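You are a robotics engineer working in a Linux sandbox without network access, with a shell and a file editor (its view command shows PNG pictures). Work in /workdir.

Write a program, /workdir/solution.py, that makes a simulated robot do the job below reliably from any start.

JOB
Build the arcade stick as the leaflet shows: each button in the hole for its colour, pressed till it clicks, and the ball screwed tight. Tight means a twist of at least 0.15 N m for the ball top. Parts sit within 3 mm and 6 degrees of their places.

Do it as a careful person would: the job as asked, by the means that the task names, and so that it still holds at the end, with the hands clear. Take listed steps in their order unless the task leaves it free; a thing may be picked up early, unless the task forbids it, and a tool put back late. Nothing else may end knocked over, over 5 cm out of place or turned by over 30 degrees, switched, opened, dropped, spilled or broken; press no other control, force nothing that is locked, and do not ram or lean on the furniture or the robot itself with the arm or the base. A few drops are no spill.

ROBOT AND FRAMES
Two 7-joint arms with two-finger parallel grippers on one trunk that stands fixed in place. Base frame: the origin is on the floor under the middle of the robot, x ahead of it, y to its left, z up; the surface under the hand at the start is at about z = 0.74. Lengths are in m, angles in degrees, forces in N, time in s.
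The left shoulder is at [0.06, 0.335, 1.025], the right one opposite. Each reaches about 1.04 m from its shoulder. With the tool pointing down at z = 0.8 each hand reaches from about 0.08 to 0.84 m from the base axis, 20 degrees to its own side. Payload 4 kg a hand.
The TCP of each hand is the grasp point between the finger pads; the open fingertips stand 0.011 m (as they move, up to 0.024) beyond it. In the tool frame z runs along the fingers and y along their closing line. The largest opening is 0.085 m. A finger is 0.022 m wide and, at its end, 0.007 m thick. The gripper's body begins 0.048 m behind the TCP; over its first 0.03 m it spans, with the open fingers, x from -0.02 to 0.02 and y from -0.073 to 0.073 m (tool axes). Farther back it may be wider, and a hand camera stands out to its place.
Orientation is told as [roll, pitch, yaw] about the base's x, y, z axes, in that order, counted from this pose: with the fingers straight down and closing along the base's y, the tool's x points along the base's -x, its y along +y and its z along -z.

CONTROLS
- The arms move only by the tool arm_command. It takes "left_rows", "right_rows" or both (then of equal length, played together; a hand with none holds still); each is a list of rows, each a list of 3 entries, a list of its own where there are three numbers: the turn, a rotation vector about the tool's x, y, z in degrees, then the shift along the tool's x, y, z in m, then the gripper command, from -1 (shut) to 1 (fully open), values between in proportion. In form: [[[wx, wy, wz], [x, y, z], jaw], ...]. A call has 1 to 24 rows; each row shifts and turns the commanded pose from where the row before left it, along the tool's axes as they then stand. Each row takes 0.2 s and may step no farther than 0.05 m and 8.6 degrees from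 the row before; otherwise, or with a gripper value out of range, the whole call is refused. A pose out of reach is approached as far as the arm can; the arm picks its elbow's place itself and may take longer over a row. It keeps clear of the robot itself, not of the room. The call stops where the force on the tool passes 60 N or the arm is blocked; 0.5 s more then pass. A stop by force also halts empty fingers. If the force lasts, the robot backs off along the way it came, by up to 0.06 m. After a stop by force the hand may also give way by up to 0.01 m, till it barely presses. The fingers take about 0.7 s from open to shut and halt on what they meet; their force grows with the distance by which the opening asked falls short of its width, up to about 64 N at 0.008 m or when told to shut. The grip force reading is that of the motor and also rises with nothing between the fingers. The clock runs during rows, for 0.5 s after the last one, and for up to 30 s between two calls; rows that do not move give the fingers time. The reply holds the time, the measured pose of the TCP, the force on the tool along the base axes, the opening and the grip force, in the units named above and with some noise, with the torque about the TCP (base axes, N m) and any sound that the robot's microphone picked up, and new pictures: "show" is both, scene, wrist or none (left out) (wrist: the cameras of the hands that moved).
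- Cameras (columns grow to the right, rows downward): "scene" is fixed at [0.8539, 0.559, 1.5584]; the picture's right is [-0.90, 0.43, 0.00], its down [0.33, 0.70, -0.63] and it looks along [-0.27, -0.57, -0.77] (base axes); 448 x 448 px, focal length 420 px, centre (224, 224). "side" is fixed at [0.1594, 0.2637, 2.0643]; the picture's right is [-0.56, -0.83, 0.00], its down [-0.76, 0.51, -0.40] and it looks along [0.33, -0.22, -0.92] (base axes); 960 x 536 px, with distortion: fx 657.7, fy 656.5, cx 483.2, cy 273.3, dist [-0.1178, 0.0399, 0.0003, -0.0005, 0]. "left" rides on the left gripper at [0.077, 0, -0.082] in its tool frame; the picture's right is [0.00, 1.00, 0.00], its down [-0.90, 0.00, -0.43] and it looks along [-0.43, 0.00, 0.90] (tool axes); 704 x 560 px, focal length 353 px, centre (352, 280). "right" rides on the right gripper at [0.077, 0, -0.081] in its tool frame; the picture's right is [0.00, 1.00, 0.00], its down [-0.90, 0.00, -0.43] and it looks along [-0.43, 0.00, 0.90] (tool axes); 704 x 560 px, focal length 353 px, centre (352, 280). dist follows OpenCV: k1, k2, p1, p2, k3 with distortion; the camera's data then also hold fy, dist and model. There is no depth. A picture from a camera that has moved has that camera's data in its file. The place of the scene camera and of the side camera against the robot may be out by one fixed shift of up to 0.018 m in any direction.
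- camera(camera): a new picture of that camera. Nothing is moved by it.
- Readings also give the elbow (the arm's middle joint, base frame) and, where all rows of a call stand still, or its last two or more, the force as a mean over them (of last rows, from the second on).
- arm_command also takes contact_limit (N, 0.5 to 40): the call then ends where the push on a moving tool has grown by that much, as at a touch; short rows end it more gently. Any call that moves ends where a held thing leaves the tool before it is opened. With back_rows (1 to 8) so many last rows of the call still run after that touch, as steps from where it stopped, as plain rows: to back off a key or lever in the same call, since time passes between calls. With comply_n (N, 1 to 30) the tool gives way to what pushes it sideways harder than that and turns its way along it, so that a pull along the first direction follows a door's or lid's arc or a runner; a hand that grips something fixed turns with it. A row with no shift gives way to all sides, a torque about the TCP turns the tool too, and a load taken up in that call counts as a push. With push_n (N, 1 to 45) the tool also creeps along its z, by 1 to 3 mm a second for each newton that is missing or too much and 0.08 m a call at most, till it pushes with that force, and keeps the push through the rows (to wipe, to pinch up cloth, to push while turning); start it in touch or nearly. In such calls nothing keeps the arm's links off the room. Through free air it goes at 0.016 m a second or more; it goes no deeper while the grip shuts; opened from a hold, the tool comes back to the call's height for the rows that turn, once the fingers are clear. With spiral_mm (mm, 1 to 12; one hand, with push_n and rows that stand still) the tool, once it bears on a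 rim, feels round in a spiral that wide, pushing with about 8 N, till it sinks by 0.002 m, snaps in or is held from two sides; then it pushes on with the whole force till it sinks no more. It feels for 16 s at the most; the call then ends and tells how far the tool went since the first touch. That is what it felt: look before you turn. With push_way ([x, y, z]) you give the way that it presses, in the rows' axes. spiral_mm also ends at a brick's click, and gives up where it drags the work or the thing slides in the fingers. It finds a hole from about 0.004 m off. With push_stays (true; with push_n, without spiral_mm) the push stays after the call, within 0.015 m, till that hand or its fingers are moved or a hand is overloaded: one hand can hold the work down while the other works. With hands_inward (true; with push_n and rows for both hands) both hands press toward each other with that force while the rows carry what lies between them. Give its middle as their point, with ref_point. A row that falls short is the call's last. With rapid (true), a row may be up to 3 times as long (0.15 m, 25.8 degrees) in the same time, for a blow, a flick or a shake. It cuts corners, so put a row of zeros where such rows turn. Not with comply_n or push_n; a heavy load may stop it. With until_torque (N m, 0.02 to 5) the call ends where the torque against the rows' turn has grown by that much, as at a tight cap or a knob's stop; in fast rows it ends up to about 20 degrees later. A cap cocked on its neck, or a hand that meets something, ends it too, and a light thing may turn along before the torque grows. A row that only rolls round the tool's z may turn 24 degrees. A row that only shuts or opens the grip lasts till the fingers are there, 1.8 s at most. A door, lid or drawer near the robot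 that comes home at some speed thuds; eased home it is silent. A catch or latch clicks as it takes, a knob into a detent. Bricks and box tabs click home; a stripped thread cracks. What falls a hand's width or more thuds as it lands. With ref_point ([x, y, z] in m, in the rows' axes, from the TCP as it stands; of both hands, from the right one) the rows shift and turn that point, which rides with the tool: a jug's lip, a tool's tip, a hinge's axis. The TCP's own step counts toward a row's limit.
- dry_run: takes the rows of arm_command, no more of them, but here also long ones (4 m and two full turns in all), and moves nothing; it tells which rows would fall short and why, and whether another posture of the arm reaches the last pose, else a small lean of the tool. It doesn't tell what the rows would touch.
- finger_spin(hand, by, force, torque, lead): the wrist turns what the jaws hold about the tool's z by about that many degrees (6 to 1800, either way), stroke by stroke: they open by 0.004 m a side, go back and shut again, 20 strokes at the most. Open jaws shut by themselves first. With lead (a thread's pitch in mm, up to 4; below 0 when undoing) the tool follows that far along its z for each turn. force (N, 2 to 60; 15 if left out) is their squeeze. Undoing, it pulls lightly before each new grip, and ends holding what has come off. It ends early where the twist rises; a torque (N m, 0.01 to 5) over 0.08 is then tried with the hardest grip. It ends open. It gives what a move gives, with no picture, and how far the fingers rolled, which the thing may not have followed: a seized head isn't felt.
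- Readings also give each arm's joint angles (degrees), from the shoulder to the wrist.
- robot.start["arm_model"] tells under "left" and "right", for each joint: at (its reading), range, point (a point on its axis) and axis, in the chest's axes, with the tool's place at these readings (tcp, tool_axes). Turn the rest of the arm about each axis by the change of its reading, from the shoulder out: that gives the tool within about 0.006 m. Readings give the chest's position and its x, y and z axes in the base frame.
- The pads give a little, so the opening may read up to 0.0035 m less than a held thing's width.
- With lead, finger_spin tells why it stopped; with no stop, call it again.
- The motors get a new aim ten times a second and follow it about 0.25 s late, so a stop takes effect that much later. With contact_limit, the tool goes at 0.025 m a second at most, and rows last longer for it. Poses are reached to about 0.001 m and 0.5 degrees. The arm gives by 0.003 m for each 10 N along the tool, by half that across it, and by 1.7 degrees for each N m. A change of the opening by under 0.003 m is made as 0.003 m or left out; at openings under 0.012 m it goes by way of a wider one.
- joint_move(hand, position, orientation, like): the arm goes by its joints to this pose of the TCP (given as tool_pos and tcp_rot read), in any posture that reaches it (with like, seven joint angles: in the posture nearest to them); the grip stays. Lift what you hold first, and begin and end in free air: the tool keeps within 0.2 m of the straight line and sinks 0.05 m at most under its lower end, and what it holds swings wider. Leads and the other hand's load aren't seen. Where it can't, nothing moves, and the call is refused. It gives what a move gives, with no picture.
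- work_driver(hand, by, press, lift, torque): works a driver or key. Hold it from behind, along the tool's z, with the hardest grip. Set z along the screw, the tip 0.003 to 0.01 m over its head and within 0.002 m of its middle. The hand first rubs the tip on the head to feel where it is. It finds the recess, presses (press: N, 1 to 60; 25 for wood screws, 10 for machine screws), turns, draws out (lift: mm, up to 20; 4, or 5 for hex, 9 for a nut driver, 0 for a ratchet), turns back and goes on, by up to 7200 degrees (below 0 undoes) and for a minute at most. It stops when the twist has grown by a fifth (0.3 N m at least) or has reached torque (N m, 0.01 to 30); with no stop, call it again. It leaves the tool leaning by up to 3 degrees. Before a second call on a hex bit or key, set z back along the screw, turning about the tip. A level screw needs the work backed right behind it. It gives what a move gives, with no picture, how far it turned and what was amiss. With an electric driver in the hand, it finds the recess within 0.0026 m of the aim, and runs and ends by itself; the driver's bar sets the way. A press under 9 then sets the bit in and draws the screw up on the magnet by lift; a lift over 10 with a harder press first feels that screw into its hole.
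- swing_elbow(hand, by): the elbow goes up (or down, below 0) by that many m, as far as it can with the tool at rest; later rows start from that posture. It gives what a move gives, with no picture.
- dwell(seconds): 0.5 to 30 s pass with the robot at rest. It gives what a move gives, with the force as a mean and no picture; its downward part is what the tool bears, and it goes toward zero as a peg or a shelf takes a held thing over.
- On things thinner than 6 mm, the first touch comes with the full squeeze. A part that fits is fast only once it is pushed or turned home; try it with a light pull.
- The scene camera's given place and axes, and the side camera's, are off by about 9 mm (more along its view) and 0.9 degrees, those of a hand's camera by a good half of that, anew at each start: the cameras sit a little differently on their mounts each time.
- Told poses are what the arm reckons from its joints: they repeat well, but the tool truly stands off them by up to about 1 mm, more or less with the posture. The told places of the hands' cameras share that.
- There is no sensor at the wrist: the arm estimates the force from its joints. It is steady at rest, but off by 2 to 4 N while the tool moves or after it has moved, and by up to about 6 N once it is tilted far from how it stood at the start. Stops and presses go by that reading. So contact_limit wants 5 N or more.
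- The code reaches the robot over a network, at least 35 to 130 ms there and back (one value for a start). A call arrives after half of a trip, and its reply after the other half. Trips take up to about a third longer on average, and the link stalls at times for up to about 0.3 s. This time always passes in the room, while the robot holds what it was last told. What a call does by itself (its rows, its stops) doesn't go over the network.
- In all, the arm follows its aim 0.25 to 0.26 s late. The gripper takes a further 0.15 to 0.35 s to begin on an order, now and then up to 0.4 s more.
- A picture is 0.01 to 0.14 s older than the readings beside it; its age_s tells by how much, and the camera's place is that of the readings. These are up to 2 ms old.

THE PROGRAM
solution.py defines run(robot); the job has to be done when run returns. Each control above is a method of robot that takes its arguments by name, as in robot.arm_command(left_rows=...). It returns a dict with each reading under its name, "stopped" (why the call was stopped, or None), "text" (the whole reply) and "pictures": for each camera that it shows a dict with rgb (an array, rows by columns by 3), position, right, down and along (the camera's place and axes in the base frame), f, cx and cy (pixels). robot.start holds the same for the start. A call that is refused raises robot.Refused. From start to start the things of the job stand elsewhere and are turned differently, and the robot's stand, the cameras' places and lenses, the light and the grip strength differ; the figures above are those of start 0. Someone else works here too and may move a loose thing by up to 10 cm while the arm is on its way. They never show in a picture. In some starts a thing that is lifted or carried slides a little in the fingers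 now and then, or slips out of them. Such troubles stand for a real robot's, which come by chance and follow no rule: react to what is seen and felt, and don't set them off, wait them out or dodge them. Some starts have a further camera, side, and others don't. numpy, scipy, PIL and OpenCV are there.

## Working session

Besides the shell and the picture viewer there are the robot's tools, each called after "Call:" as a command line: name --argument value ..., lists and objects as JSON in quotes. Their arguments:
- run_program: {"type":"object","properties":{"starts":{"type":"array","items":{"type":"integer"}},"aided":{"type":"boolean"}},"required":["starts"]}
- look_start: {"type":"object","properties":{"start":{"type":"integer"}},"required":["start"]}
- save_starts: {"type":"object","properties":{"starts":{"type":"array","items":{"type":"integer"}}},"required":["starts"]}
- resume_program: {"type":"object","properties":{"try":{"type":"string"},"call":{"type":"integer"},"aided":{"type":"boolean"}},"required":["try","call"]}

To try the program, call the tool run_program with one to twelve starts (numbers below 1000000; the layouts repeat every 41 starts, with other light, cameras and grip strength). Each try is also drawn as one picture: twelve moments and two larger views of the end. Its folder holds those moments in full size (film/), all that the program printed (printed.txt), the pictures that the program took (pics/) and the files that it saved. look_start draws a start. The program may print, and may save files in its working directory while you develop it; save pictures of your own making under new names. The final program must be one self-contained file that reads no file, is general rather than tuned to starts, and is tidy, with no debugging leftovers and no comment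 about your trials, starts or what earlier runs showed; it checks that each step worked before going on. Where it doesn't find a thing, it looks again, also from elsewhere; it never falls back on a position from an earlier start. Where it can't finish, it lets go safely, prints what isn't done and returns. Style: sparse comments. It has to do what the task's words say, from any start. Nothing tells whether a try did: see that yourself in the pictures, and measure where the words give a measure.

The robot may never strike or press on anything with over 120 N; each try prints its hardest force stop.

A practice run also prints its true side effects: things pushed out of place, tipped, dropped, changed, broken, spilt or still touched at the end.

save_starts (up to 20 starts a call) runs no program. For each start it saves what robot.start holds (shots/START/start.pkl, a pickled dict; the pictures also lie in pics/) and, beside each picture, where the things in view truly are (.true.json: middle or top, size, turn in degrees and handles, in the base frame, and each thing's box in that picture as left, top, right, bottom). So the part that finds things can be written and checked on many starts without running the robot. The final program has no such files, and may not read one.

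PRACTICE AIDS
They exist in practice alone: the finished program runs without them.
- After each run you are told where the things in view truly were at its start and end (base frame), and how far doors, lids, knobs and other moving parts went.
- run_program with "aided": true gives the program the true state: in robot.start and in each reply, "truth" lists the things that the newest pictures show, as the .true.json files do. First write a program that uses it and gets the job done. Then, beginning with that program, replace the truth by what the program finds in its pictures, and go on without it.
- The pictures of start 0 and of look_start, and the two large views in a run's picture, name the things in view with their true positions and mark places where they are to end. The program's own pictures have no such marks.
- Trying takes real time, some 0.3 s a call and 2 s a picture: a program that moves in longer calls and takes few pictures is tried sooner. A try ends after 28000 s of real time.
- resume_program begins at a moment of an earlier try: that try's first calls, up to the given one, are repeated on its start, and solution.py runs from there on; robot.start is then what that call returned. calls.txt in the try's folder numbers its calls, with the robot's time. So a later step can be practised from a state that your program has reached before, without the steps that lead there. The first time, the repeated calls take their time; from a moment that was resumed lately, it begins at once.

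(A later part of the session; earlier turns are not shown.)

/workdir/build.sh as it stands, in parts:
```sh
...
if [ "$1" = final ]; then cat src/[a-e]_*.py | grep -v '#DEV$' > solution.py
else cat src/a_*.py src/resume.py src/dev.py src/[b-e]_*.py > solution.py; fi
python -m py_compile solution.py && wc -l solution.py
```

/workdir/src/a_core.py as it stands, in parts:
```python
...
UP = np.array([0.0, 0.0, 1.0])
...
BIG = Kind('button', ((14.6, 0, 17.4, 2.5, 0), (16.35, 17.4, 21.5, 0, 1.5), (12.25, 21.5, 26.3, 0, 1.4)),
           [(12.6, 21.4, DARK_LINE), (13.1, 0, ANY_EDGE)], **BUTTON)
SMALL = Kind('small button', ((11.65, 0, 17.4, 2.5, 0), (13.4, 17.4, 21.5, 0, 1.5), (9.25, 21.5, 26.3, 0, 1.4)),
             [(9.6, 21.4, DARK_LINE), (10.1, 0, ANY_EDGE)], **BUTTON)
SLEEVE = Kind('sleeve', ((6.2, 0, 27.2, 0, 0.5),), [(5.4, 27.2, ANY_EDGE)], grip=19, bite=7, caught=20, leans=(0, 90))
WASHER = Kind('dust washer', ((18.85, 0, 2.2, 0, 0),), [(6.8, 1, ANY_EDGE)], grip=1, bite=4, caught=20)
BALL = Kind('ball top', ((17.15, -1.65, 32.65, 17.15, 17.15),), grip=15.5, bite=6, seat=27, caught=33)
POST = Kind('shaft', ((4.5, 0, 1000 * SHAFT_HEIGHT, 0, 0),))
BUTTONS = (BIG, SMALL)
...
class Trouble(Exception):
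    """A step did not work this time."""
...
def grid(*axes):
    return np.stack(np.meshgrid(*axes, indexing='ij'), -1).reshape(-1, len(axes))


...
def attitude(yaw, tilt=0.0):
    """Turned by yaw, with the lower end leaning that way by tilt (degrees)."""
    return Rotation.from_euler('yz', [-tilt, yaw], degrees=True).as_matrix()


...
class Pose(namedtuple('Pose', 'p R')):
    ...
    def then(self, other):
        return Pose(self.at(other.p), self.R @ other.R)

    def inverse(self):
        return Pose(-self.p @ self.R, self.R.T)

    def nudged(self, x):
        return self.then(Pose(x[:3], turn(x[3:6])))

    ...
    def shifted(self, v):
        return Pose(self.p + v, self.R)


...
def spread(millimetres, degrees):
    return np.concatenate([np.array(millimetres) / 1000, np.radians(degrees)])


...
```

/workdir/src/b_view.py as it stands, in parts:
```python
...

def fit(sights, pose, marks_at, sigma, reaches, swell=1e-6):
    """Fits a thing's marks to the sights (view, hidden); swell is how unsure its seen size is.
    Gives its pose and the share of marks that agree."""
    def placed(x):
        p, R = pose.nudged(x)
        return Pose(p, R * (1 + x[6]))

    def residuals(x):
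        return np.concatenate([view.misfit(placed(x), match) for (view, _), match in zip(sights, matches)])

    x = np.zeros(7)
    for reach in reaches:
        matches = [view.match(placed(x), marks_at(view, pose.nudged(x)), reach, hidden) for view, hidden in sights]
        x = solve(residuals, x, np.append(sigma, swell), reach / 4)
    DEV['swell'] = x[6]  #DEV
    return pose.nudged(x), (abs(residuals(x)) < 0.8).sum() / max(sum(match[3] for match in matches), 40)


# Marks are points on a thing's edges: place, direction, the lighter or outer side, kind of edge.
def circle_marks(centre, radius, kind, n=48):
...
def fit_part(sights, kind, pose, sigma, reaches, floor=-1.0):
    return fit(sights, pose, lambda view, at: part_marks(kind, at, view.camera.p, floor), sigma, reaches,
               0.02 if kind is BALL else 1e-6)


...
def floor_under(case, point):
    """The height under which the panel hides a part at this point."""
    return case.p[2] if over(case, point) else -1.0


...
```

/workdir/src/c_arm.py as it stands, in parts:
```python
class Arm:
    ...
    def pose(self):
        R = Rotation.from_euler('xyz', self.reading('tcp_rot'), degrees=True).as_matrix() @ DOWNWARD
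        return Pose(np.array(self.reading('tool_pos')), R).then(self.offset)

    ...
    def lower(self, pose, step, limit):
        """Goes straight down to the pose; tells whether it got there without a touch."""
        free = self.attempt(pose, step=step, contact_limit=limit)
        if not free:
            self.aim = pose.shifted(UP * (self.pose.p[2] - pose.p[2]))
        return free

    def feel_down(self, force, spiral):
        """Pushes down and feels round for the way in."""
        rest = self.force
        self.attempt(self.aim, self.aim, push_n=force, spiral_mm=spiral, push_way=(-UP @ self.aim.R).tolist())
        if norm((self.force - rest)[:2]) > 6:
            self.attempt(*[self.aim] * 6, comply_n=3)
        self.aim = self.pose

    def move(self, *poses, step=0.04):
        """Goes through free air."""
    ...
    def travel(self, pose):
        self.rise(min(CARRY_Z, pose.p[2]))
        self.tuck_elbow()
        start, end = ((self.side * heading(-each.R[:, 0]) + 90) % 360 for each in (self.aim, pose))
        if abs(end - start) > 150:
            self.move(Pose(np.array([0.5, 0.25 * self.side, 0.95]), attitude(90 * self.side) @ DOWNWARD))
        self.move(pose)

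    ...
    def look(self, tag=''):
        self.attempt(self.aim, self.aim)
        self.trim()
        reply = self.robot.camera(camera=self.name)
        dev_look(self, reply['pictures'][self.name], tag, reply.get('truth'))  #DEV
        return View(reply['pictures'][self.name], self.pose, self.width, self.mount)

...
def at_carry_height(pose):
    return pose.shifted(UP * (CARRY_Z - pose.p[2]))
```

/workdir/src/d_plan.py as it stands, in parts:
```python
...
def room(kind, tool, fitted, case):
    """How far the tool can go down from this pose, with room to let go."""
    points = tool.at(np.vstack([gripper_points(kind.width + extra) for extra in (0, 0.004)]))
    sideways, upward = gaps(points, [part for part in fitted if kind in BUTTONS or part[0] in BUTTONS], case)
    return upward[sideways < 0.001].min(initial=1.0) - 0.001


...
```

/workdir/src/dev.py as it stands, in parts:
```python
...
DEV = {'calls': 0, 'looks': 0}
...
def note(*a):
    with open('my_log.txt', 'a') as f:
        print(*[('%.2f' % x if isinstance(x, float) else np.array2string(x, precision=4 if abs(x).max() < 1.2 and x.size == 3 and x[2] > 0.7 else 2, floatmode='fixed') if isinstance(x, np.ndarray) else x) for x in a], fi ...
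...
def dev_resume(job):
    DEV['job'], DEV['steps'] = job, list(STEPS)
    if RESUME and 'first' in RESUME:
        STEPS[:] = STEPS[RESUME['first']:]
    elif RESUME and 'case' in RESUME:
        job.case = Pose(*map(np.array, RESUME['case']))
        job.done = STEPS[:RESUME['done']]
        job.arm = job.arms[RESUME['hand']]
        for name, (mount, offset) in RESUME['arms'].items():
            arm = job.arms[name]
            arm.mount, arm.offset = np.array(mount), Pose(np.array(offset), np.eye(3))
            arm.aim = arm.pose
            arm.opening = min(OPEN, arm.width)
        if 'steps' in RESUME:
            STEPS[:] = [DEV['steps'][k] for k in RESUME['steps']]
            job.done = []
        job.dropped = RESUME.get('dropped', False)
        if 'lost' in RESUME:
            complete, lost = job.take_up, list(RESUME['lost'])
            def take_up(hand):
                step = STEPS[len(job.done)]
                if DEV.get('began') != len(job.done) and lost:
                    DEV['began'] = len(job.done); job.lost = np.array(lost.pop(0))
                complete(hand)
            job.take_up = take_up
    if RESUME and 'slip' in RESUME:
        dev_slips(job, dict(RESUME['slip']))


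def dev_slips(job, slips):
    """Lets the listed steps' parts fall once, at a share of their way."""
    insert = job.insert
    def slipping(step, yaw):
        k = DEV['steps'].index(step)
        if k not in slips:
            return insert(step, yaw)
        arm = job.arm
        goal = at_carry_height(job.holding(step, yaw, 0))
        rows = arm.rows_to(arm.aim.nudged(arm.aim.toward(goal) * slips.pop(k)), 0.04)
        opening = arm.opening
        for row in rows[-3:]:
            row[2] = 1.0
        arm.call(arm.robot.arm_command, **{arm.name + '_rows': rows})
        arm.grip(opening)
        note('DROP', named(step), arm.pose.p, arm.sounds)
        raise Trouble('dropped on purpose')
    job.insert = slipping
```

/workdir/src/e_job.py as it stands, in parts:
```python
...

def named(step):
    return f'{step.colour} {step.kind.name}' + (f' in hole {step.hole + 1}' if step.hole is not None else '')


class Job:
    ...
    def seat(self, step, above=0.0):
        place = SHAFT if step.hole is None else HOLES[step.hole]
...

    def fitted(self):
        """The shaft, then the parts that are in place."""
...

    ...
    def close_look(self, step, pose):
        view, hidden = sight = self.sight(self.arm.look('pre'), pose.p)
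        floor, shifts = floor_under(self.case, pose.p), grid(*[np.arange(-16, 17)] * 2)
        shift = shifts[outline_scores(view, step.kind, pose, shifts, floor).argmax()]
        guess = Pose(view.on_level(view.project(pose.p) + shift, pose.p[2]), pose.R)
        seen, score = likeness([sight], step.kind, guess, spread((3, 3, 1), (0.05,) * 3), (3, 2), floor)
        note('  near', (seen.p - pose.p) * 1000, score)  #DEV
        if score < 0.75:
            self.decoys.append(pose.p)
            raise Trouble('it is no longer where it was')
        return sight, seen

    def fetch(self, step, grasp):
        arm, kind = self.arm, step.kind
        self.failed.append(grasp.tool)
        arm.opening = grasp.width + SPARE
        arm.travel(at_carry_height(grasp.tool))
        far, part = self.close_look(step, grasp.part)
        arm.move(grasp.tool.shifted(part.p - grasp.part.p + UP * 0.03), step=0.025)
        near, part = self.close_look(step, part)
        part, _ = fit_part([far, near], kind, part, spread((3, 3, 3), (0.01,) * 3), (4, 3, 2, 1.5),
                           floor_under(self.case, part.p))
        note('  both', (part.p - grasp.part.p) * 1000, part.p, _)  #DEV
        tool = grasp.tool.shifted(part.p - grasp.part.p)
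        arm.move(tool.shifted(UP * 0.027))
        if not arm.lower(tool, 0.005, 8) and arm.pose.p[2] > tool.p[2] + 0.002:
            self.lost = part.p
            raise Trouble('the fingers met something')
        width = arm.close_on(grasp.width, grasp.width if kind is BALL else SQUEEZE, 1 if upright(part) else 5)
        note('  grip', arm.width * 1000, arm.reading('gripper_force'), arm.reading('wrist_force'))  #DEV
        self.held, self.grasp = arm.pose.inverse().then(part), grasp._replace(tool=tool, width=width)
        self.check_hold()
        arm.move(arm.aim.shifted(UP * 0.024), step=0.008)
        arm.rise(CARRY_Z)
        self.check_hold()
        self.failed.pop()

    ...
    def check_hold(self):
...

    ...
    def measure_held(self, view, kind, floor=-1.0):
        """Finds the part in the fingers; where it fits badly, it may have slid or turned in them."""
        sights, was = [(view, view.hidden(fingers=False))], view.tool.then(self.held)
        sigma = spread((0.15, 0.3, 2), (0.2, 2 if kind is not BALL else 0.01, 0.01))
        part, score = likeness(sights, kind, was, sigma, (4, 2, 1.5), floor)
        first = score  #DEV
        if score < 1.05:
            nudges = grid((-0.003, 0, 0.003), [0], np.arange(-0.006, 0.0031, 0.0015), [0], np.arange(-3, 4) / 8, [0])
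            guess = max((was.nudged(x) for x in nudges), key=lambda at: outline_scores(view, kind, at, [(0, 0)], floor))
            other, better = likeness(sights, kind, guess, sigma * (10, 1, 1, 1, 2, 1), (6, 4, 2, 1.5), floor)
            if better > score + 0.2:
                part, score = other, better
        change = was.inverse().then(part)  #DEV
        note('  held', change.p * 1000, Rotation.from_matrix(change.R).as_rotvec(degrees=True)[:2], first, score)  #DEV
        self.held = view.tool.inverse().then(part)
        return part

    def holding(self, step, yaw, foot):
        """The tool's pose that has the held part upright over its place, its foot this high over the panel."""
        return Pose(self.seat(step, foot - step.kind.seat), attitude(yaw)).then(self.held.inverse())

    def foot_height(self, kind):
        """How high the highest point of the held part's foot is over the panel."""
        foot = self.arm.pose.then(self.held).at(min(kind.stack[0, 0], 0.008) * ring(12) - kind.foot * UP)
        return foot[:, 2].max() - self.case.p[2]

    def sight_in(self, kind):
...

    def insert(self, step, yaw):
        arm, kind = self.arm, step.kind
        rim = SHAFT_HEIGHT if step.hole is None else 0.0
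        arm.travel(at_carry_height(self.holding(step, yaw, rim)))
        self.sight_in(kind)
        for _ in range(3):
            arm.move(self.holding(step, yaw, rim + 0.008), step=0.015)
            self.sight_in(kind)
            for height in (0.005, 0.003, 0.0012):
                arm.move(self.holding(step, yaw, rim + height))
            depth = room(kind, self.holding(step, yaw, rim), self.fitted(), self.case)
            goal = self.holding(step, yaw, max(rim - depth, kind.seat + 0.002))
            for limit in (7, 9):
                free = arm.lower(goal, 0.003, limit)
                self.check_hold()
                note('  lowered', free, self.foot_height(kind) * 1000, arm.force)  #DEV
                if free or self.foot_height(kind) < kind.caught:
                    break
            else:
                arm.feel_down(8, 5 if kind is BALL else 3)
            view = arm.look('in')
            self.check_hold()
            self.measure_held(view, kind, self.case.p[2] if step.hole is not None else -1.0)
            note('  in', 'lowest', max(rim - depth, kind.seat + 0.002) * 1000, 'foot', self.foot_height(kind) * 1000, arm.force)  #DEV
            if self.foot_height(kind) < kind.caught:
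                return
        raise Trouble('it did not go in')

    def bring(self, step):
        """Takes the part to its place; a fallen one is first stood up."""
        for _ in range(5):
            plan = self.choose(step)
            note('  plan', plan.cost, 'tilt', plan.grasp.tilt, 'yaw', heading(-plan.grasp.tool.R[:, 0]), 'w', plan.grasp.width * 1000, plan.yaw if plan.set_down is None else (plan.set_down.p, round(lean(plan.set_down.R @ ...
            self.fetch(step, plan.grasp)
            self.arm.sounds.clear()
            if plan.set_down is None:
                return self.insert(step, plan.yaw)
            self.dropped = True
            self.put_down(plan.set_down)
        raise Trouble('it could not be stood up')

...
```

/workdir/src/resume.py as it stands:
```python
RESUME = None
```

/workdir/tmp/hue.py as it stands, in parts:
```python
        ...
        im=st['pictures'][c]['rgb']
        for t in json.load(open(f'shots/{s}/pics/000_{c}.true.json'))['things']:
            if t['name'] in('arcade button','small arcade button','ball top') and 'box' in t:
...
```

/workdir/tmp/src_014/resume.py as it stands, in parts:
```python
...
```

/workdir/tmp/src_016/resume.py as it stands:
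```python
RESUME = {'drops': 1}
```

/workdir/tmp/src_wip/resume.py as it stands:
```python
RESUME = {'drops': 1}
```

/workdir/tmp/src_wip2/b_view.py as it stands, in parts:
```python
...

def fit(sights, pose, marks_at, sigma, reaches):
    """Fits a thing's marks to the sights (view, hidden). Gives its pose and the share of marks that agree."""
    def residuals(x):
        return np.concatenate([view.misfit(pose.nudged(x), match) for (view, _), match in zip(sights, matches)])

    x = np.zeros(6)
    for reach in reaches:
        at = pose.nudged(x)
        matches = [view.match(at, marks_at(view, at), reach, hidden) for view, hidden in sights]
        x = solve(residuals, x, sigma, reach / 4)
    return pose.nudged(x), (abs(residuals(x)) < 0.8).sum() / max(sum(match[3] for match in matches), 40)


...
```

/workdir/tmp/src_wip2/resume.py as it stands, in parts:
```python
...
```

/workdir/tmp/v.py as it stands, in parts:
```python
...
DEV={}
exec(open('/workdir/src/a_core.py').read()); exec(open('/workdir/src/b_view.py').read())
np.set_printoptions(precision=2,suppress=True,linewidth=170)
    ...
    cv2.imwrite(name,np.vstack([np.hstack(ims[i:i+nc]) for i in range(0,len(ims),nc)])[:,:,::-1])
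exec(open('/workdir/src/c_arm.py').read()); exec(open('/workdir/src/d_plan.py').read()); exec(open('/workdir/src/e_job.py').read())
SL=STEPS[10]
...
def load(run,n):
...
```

```bash
cd /workdir; git diff --stat 2>/dev/null | tail -1; python - <<'E'
import json
for s in (13,15,18,9,14):
    for c in ('left','scene'):
        try: T=[t for t in json.load(open(f'shots/{s}/pics/000_{c}.true.json'))['things'] if t['name']=='ball top']
        except Exception as e: T=[]
        if T: print(s,{k:v for k,v in T[0].items() if k!='box'}); break
s=open('src/b_view.py').read()
old=open('tmp/src_wip2/b_view.py').read()
a=s.index('def fit(sights'); b=s.index('# Marks are points')
s=s[:a]+old[old.index('def fit(sights'):old.index('# Marks are points')]+s[b:]
s=s.replace(''', sigma, reaches,
               0.02 if kind is BALL else 1e-6)''',', sigma, reaches)')
open('src/b_view.py','w').write(s)

s=open('src/a_core.py').read()
s=s.replace("seat=27, caught=33)","seat=27, caught=34)")
open('src/a_core.py','w').write(s)

s=open('src/e_job.py').read()
s=s.replace("guess, spread((3, 3, 1), (0.05,) * 3), (3, 2), floor)","guess, spread((3, 3, 0.05), (0.05,) * 3), (3, 2), floor)")
s=s.replace('''        part, _ = fit_part([far, near], kind, part, spread((3, 3, 3), (0.01,) * 3), (4, 3, 2, 1.5),
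                           floor_under(self.case, part.p))
''','''        # A glossy ball's outline tells its height worse than the surface under it does.
        sigma = spread((3, 3, 0.1 if kind is BALL else 3), (0.01,) * 3)
        part, _ = fit_part([far, near], kind, part, sigma, (4, 3, 2, 1.5), floor_under(self.case, part.p))
''')
s=s.replace('''            nudges = grid((-0.003, 0, 0.003), [0], np.arange(-0.006, 0.0031, 0.0015), [0], np.arange(-3, 4) / 8, [0])
''','''            turns = [0] if kind is BALL else np.arange(-3, 4) / 8
            nudges = grid([0], [0], np.arange(-0.006, 0.0061, 0.0015), [0], turns, [0])
''')
s=s.replace("sigma * (10, 1, 1, 1, 2, 1)","sigma * (3, 1, 1, 1, 2, 1)")
a=s.index('    def holding('); b=s.index('    def foot_height(')
s=s[:a]+'''    def holding(self, step, yaw, foot, ahead=0.0, tilt=0.0):
        """The tool's pose that has the held part over its place, its foot this high over the panel."""
        point = self.seat(step, foot - step.kind.seat) + ahead * attitude(yaw)[:, 0]
        return Pose(point, attitude(yaw, tilt)).then(self.held.inverse())

'''+s[b:]
a=s.index('    def insert('); b=s.index('    def bring(')
s=s[:a]+'''    def insert(self, step, yaw):
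        arm, kind = self.arm, step.kind
        start, *way = [(foot / 1000, ahead / 1000, tilt) for foot, ahead, tilt in APPROACHES[kind]]
        arm.travel(at_carry_height(self.holding(step, yaw, *start)))
        self.sight_in(kind)
        for _ in range(3):
            arm.move(self.holding(step, yaw, *start), step=0.015)
            self.sight_in(kind)
            dev_spoil(self)  #DEV
            for waypoint in way:
                arm.move(self.holding(step, yaw, *waypoint), step=0.004)
            depth = room(kind, self.holding(step, yaw, start[0]), self.fitted(), self.case)
            goal = self.holding(step, yaw, max(start[0] - depth, kind.seat + 0.002))
            for _ in range(2 if kind in BUTTONS else 1):
                free = arm.lower(goal, 0.003, 7)
                self.check_hold()
                note('  lowered', free, self.foot_height(kind) * 1000, arm.force)  #DEV
                if free or self.foot_height(kind) < kind.caught:
                    break
            else:
                if kind is not WASHER:
                    arm.feel_down(8, 5 if kind is BALL else 3)
            view = arm.look('in')
            self.check_hold()
            self.measure_held(view, kind, self.case.p[2] if step.hole is not None else -1.0)
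            note('  in', 'lowest', max(start[0] - depth, kind.seat + 0.002) * 1000, 'foot', self.foot_height(kind) * 1000, arm.force)  #DEV
            if self.foot_height(kind) < kind.caught:
                return
            arm.move(arm.aim.shifted(UP * (start[0] - self.foot_height(kind))), step=0.005)
        raise Trouble('it did not go in')

'''+s[b:]
s=s.replace('''

def named(step):''','''
# The way in, from where the part is last looked at: its foot's height over the panel and its offset ahead
# (mm), and its tilt. The washer fits the loose sleeve closely, so its near side is hooked over the rim first.
INTO_HOLE = ((8, 0, 0), (5, 0, 0), (3, 0, 0), (1.2, 0, 0))
ONTO_SHAFT = ((44, 0, 0), (41, 0, 0), (39, 0, 0), (37.2, 0, 0))
OVER_SLEEVE = ((44, -1.5, 15), (31, -1.8, 15), (27.4, -1.8, 15), (27.4, 1.1, 15), (25.5, 0.8, 8), (23.5, 0.3, 0))
APPROACHES = {BIG: INTO_HOLE, SMALL: INTO_HOLE, SLEEVE: ONTO_SHAFT, WASHER: OVER_SLEEVE, BALL: ONTO_SHAFT}


def named(step):''')
open('src/e_job.py','w').write(s)

s=open('src/dev.py').read()
s=s.replace("def dev_slips(",'''def dev_spoil(job):
    if DEV.get('spoil') is not None:
        job.held = job.held.nudged(np.array([*DEV['spoil'], 0, 0, 0]) / 1000)
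        note('  spoil', np.array(DEV['spoil']))


def dev_repeats(job, counts):
    insert = job.insert
    rng = np.random.default_rng(int(job.arm.pose.p[0] * 1e4))
    def repeating(step, yaw):
        for k in range(counts.get(DEV['steps'].index(step), 0)):
            DEV['spoil'] = rng.uniform(-1, 1, 3) * (0.6, 0.4, 0.5) * (k > 0)
            held = job.held
            insert(step, yaw)
            job.arm.move(job.arm.aim.shifted(UP * 0.045), step=0.006)
            job.held = held
            note('REPEAT')
        DEV['spoil'] = None
        insert(step, yaw)
    job.insert = repeating


def dev_slips(''')
s=s.replace('''    if RESUME and 'slip' in RESUME:''','''    if RESUME and 'repeat' in RESUME:
        dev_repeats(job, RESUME['repeat'])
    if RESUME and 'slip' in RESUME:''')
open('src/dev.py','w').write(s)
E
echo "RESUME = {'first': 10, 'repeat': {11: 4}}" > src/resume.py; ./build.sh; for d in runs/016_* runs/021_*; do echo -n "${d:5} SLEEVE: "; awk '/STEP black dust/{f=0} /STEP black sleeve/{f=1} f' $d/my_log.txt | grep 'lowered\|  in ' | sed 's/.*lowered \(True\|False\) \([-0-9.]*\).*/\1 \2/; s/.*foot \([-0-9.]*\).*/in \1;/' | tr '\n' ' '| cut -c1-150; echo; done; grep -h 'lowered False' runs/021_*/my_log.txt | awk '$3<5' | head
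```

```text
13 {'name': 'ball top', 'centre': [0.678, 0.284, 0.76], 'size': [0.035, 0.035, 0.033], 'yaw': 176.0, 'tilt': 0, 'foot_top_z': [0.744, 0.777]}
15 {'name': 'ball top', 'centre': [0.586, 0.251, 0.76], 'size': [0.035, 0.035, 0.033], 'yaw': -112.0, 'tilt': 0, 'foot_top_z': [0.744, 0.777]}
18 {'name': 'ball top', 'centre': [0.622, 0.265, 0.761], 'size': [0.035, 0.035, 0.033], 'yaw': -180.0, 'tilt': 7, 'foot_top_z': [0.743, 0.78]}
9 {'name': 'ball top', 'centre': [0.666, 0.271, 0.76], 'size': [0.035, 0.035, 0.033], 'yaw': -25.0, 'tilt': 0, 'foot_top_z': [0.744, 0.777]}
14 {'name': 'ball top', 'centre': [0.686, 0.272, 0.761], 'size': [0.035, 0.035, 0.033], 'yaw': -92.0, 'tilt': 3, 'foot_top_z': [0.743, 0.778]}
1374 solution.py
016_start10 SLEEVE: True 1.86 in 2.72; 

016_start13 SLEEVE: False 25.99 in 1.06; 

016_start14 SLEEVE: False 26.48 in 0.88; 

016_start15 SLEEVE: 
016_start16 SLEEVE: True 1.70 in 2.07; 

016_start17 SLEEVE: True 3.12 in 2.65; 

016_start18 SLEEVE: 
016_start19 SLEEVE: False 26.05 in 1.30; 

016_start20 SLEEVE: True 2.13 in 2.11; 

016_start9 SLEEVE: True 1.90 in 1.31; 

021_start10 SLEEVE: True 2.38 in 3.05; 

021_start13 SLEEVE: False 25.52 False 25.32 in 0.58; 

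021_start15 SLEEVE: False 26.36 False 26.16 in 0.69; 

021_start18 SLEEVE: False 26.73 False 27.02 in 1.12; 
```

```bash
cd /workdir && cat src/resume.py && cat build.sh && wc -l src/*.py solution.py && ls
```

```text
RESUME = {'first': 10, 'repeat': {11: 4}}
#!/bin/bash
# ./build.sh [final]
cd /workdir
if [ "$1" = final ]; then cat src/[a-e]_*.py | grep -v '#DEV$' > solution.py
else cat src/a_*.py src/resume.py src/dev.py src/[b-e]_*.py > solution.py; fi
python -m py_compile solution.py && wc -l solution.py
   168 src/a_core.py
   353 src/b_view.py
   211 src/c_arm.py
    93 src/d_plan.py
    94 src/dev.py
   454 src/e_job.py
     1 src/resume.py
  1374 solution.py
  2748 total
__pycache__
build.sh
lib0.py
pics
runs
shots
solution.py
src
start0
tmp
```

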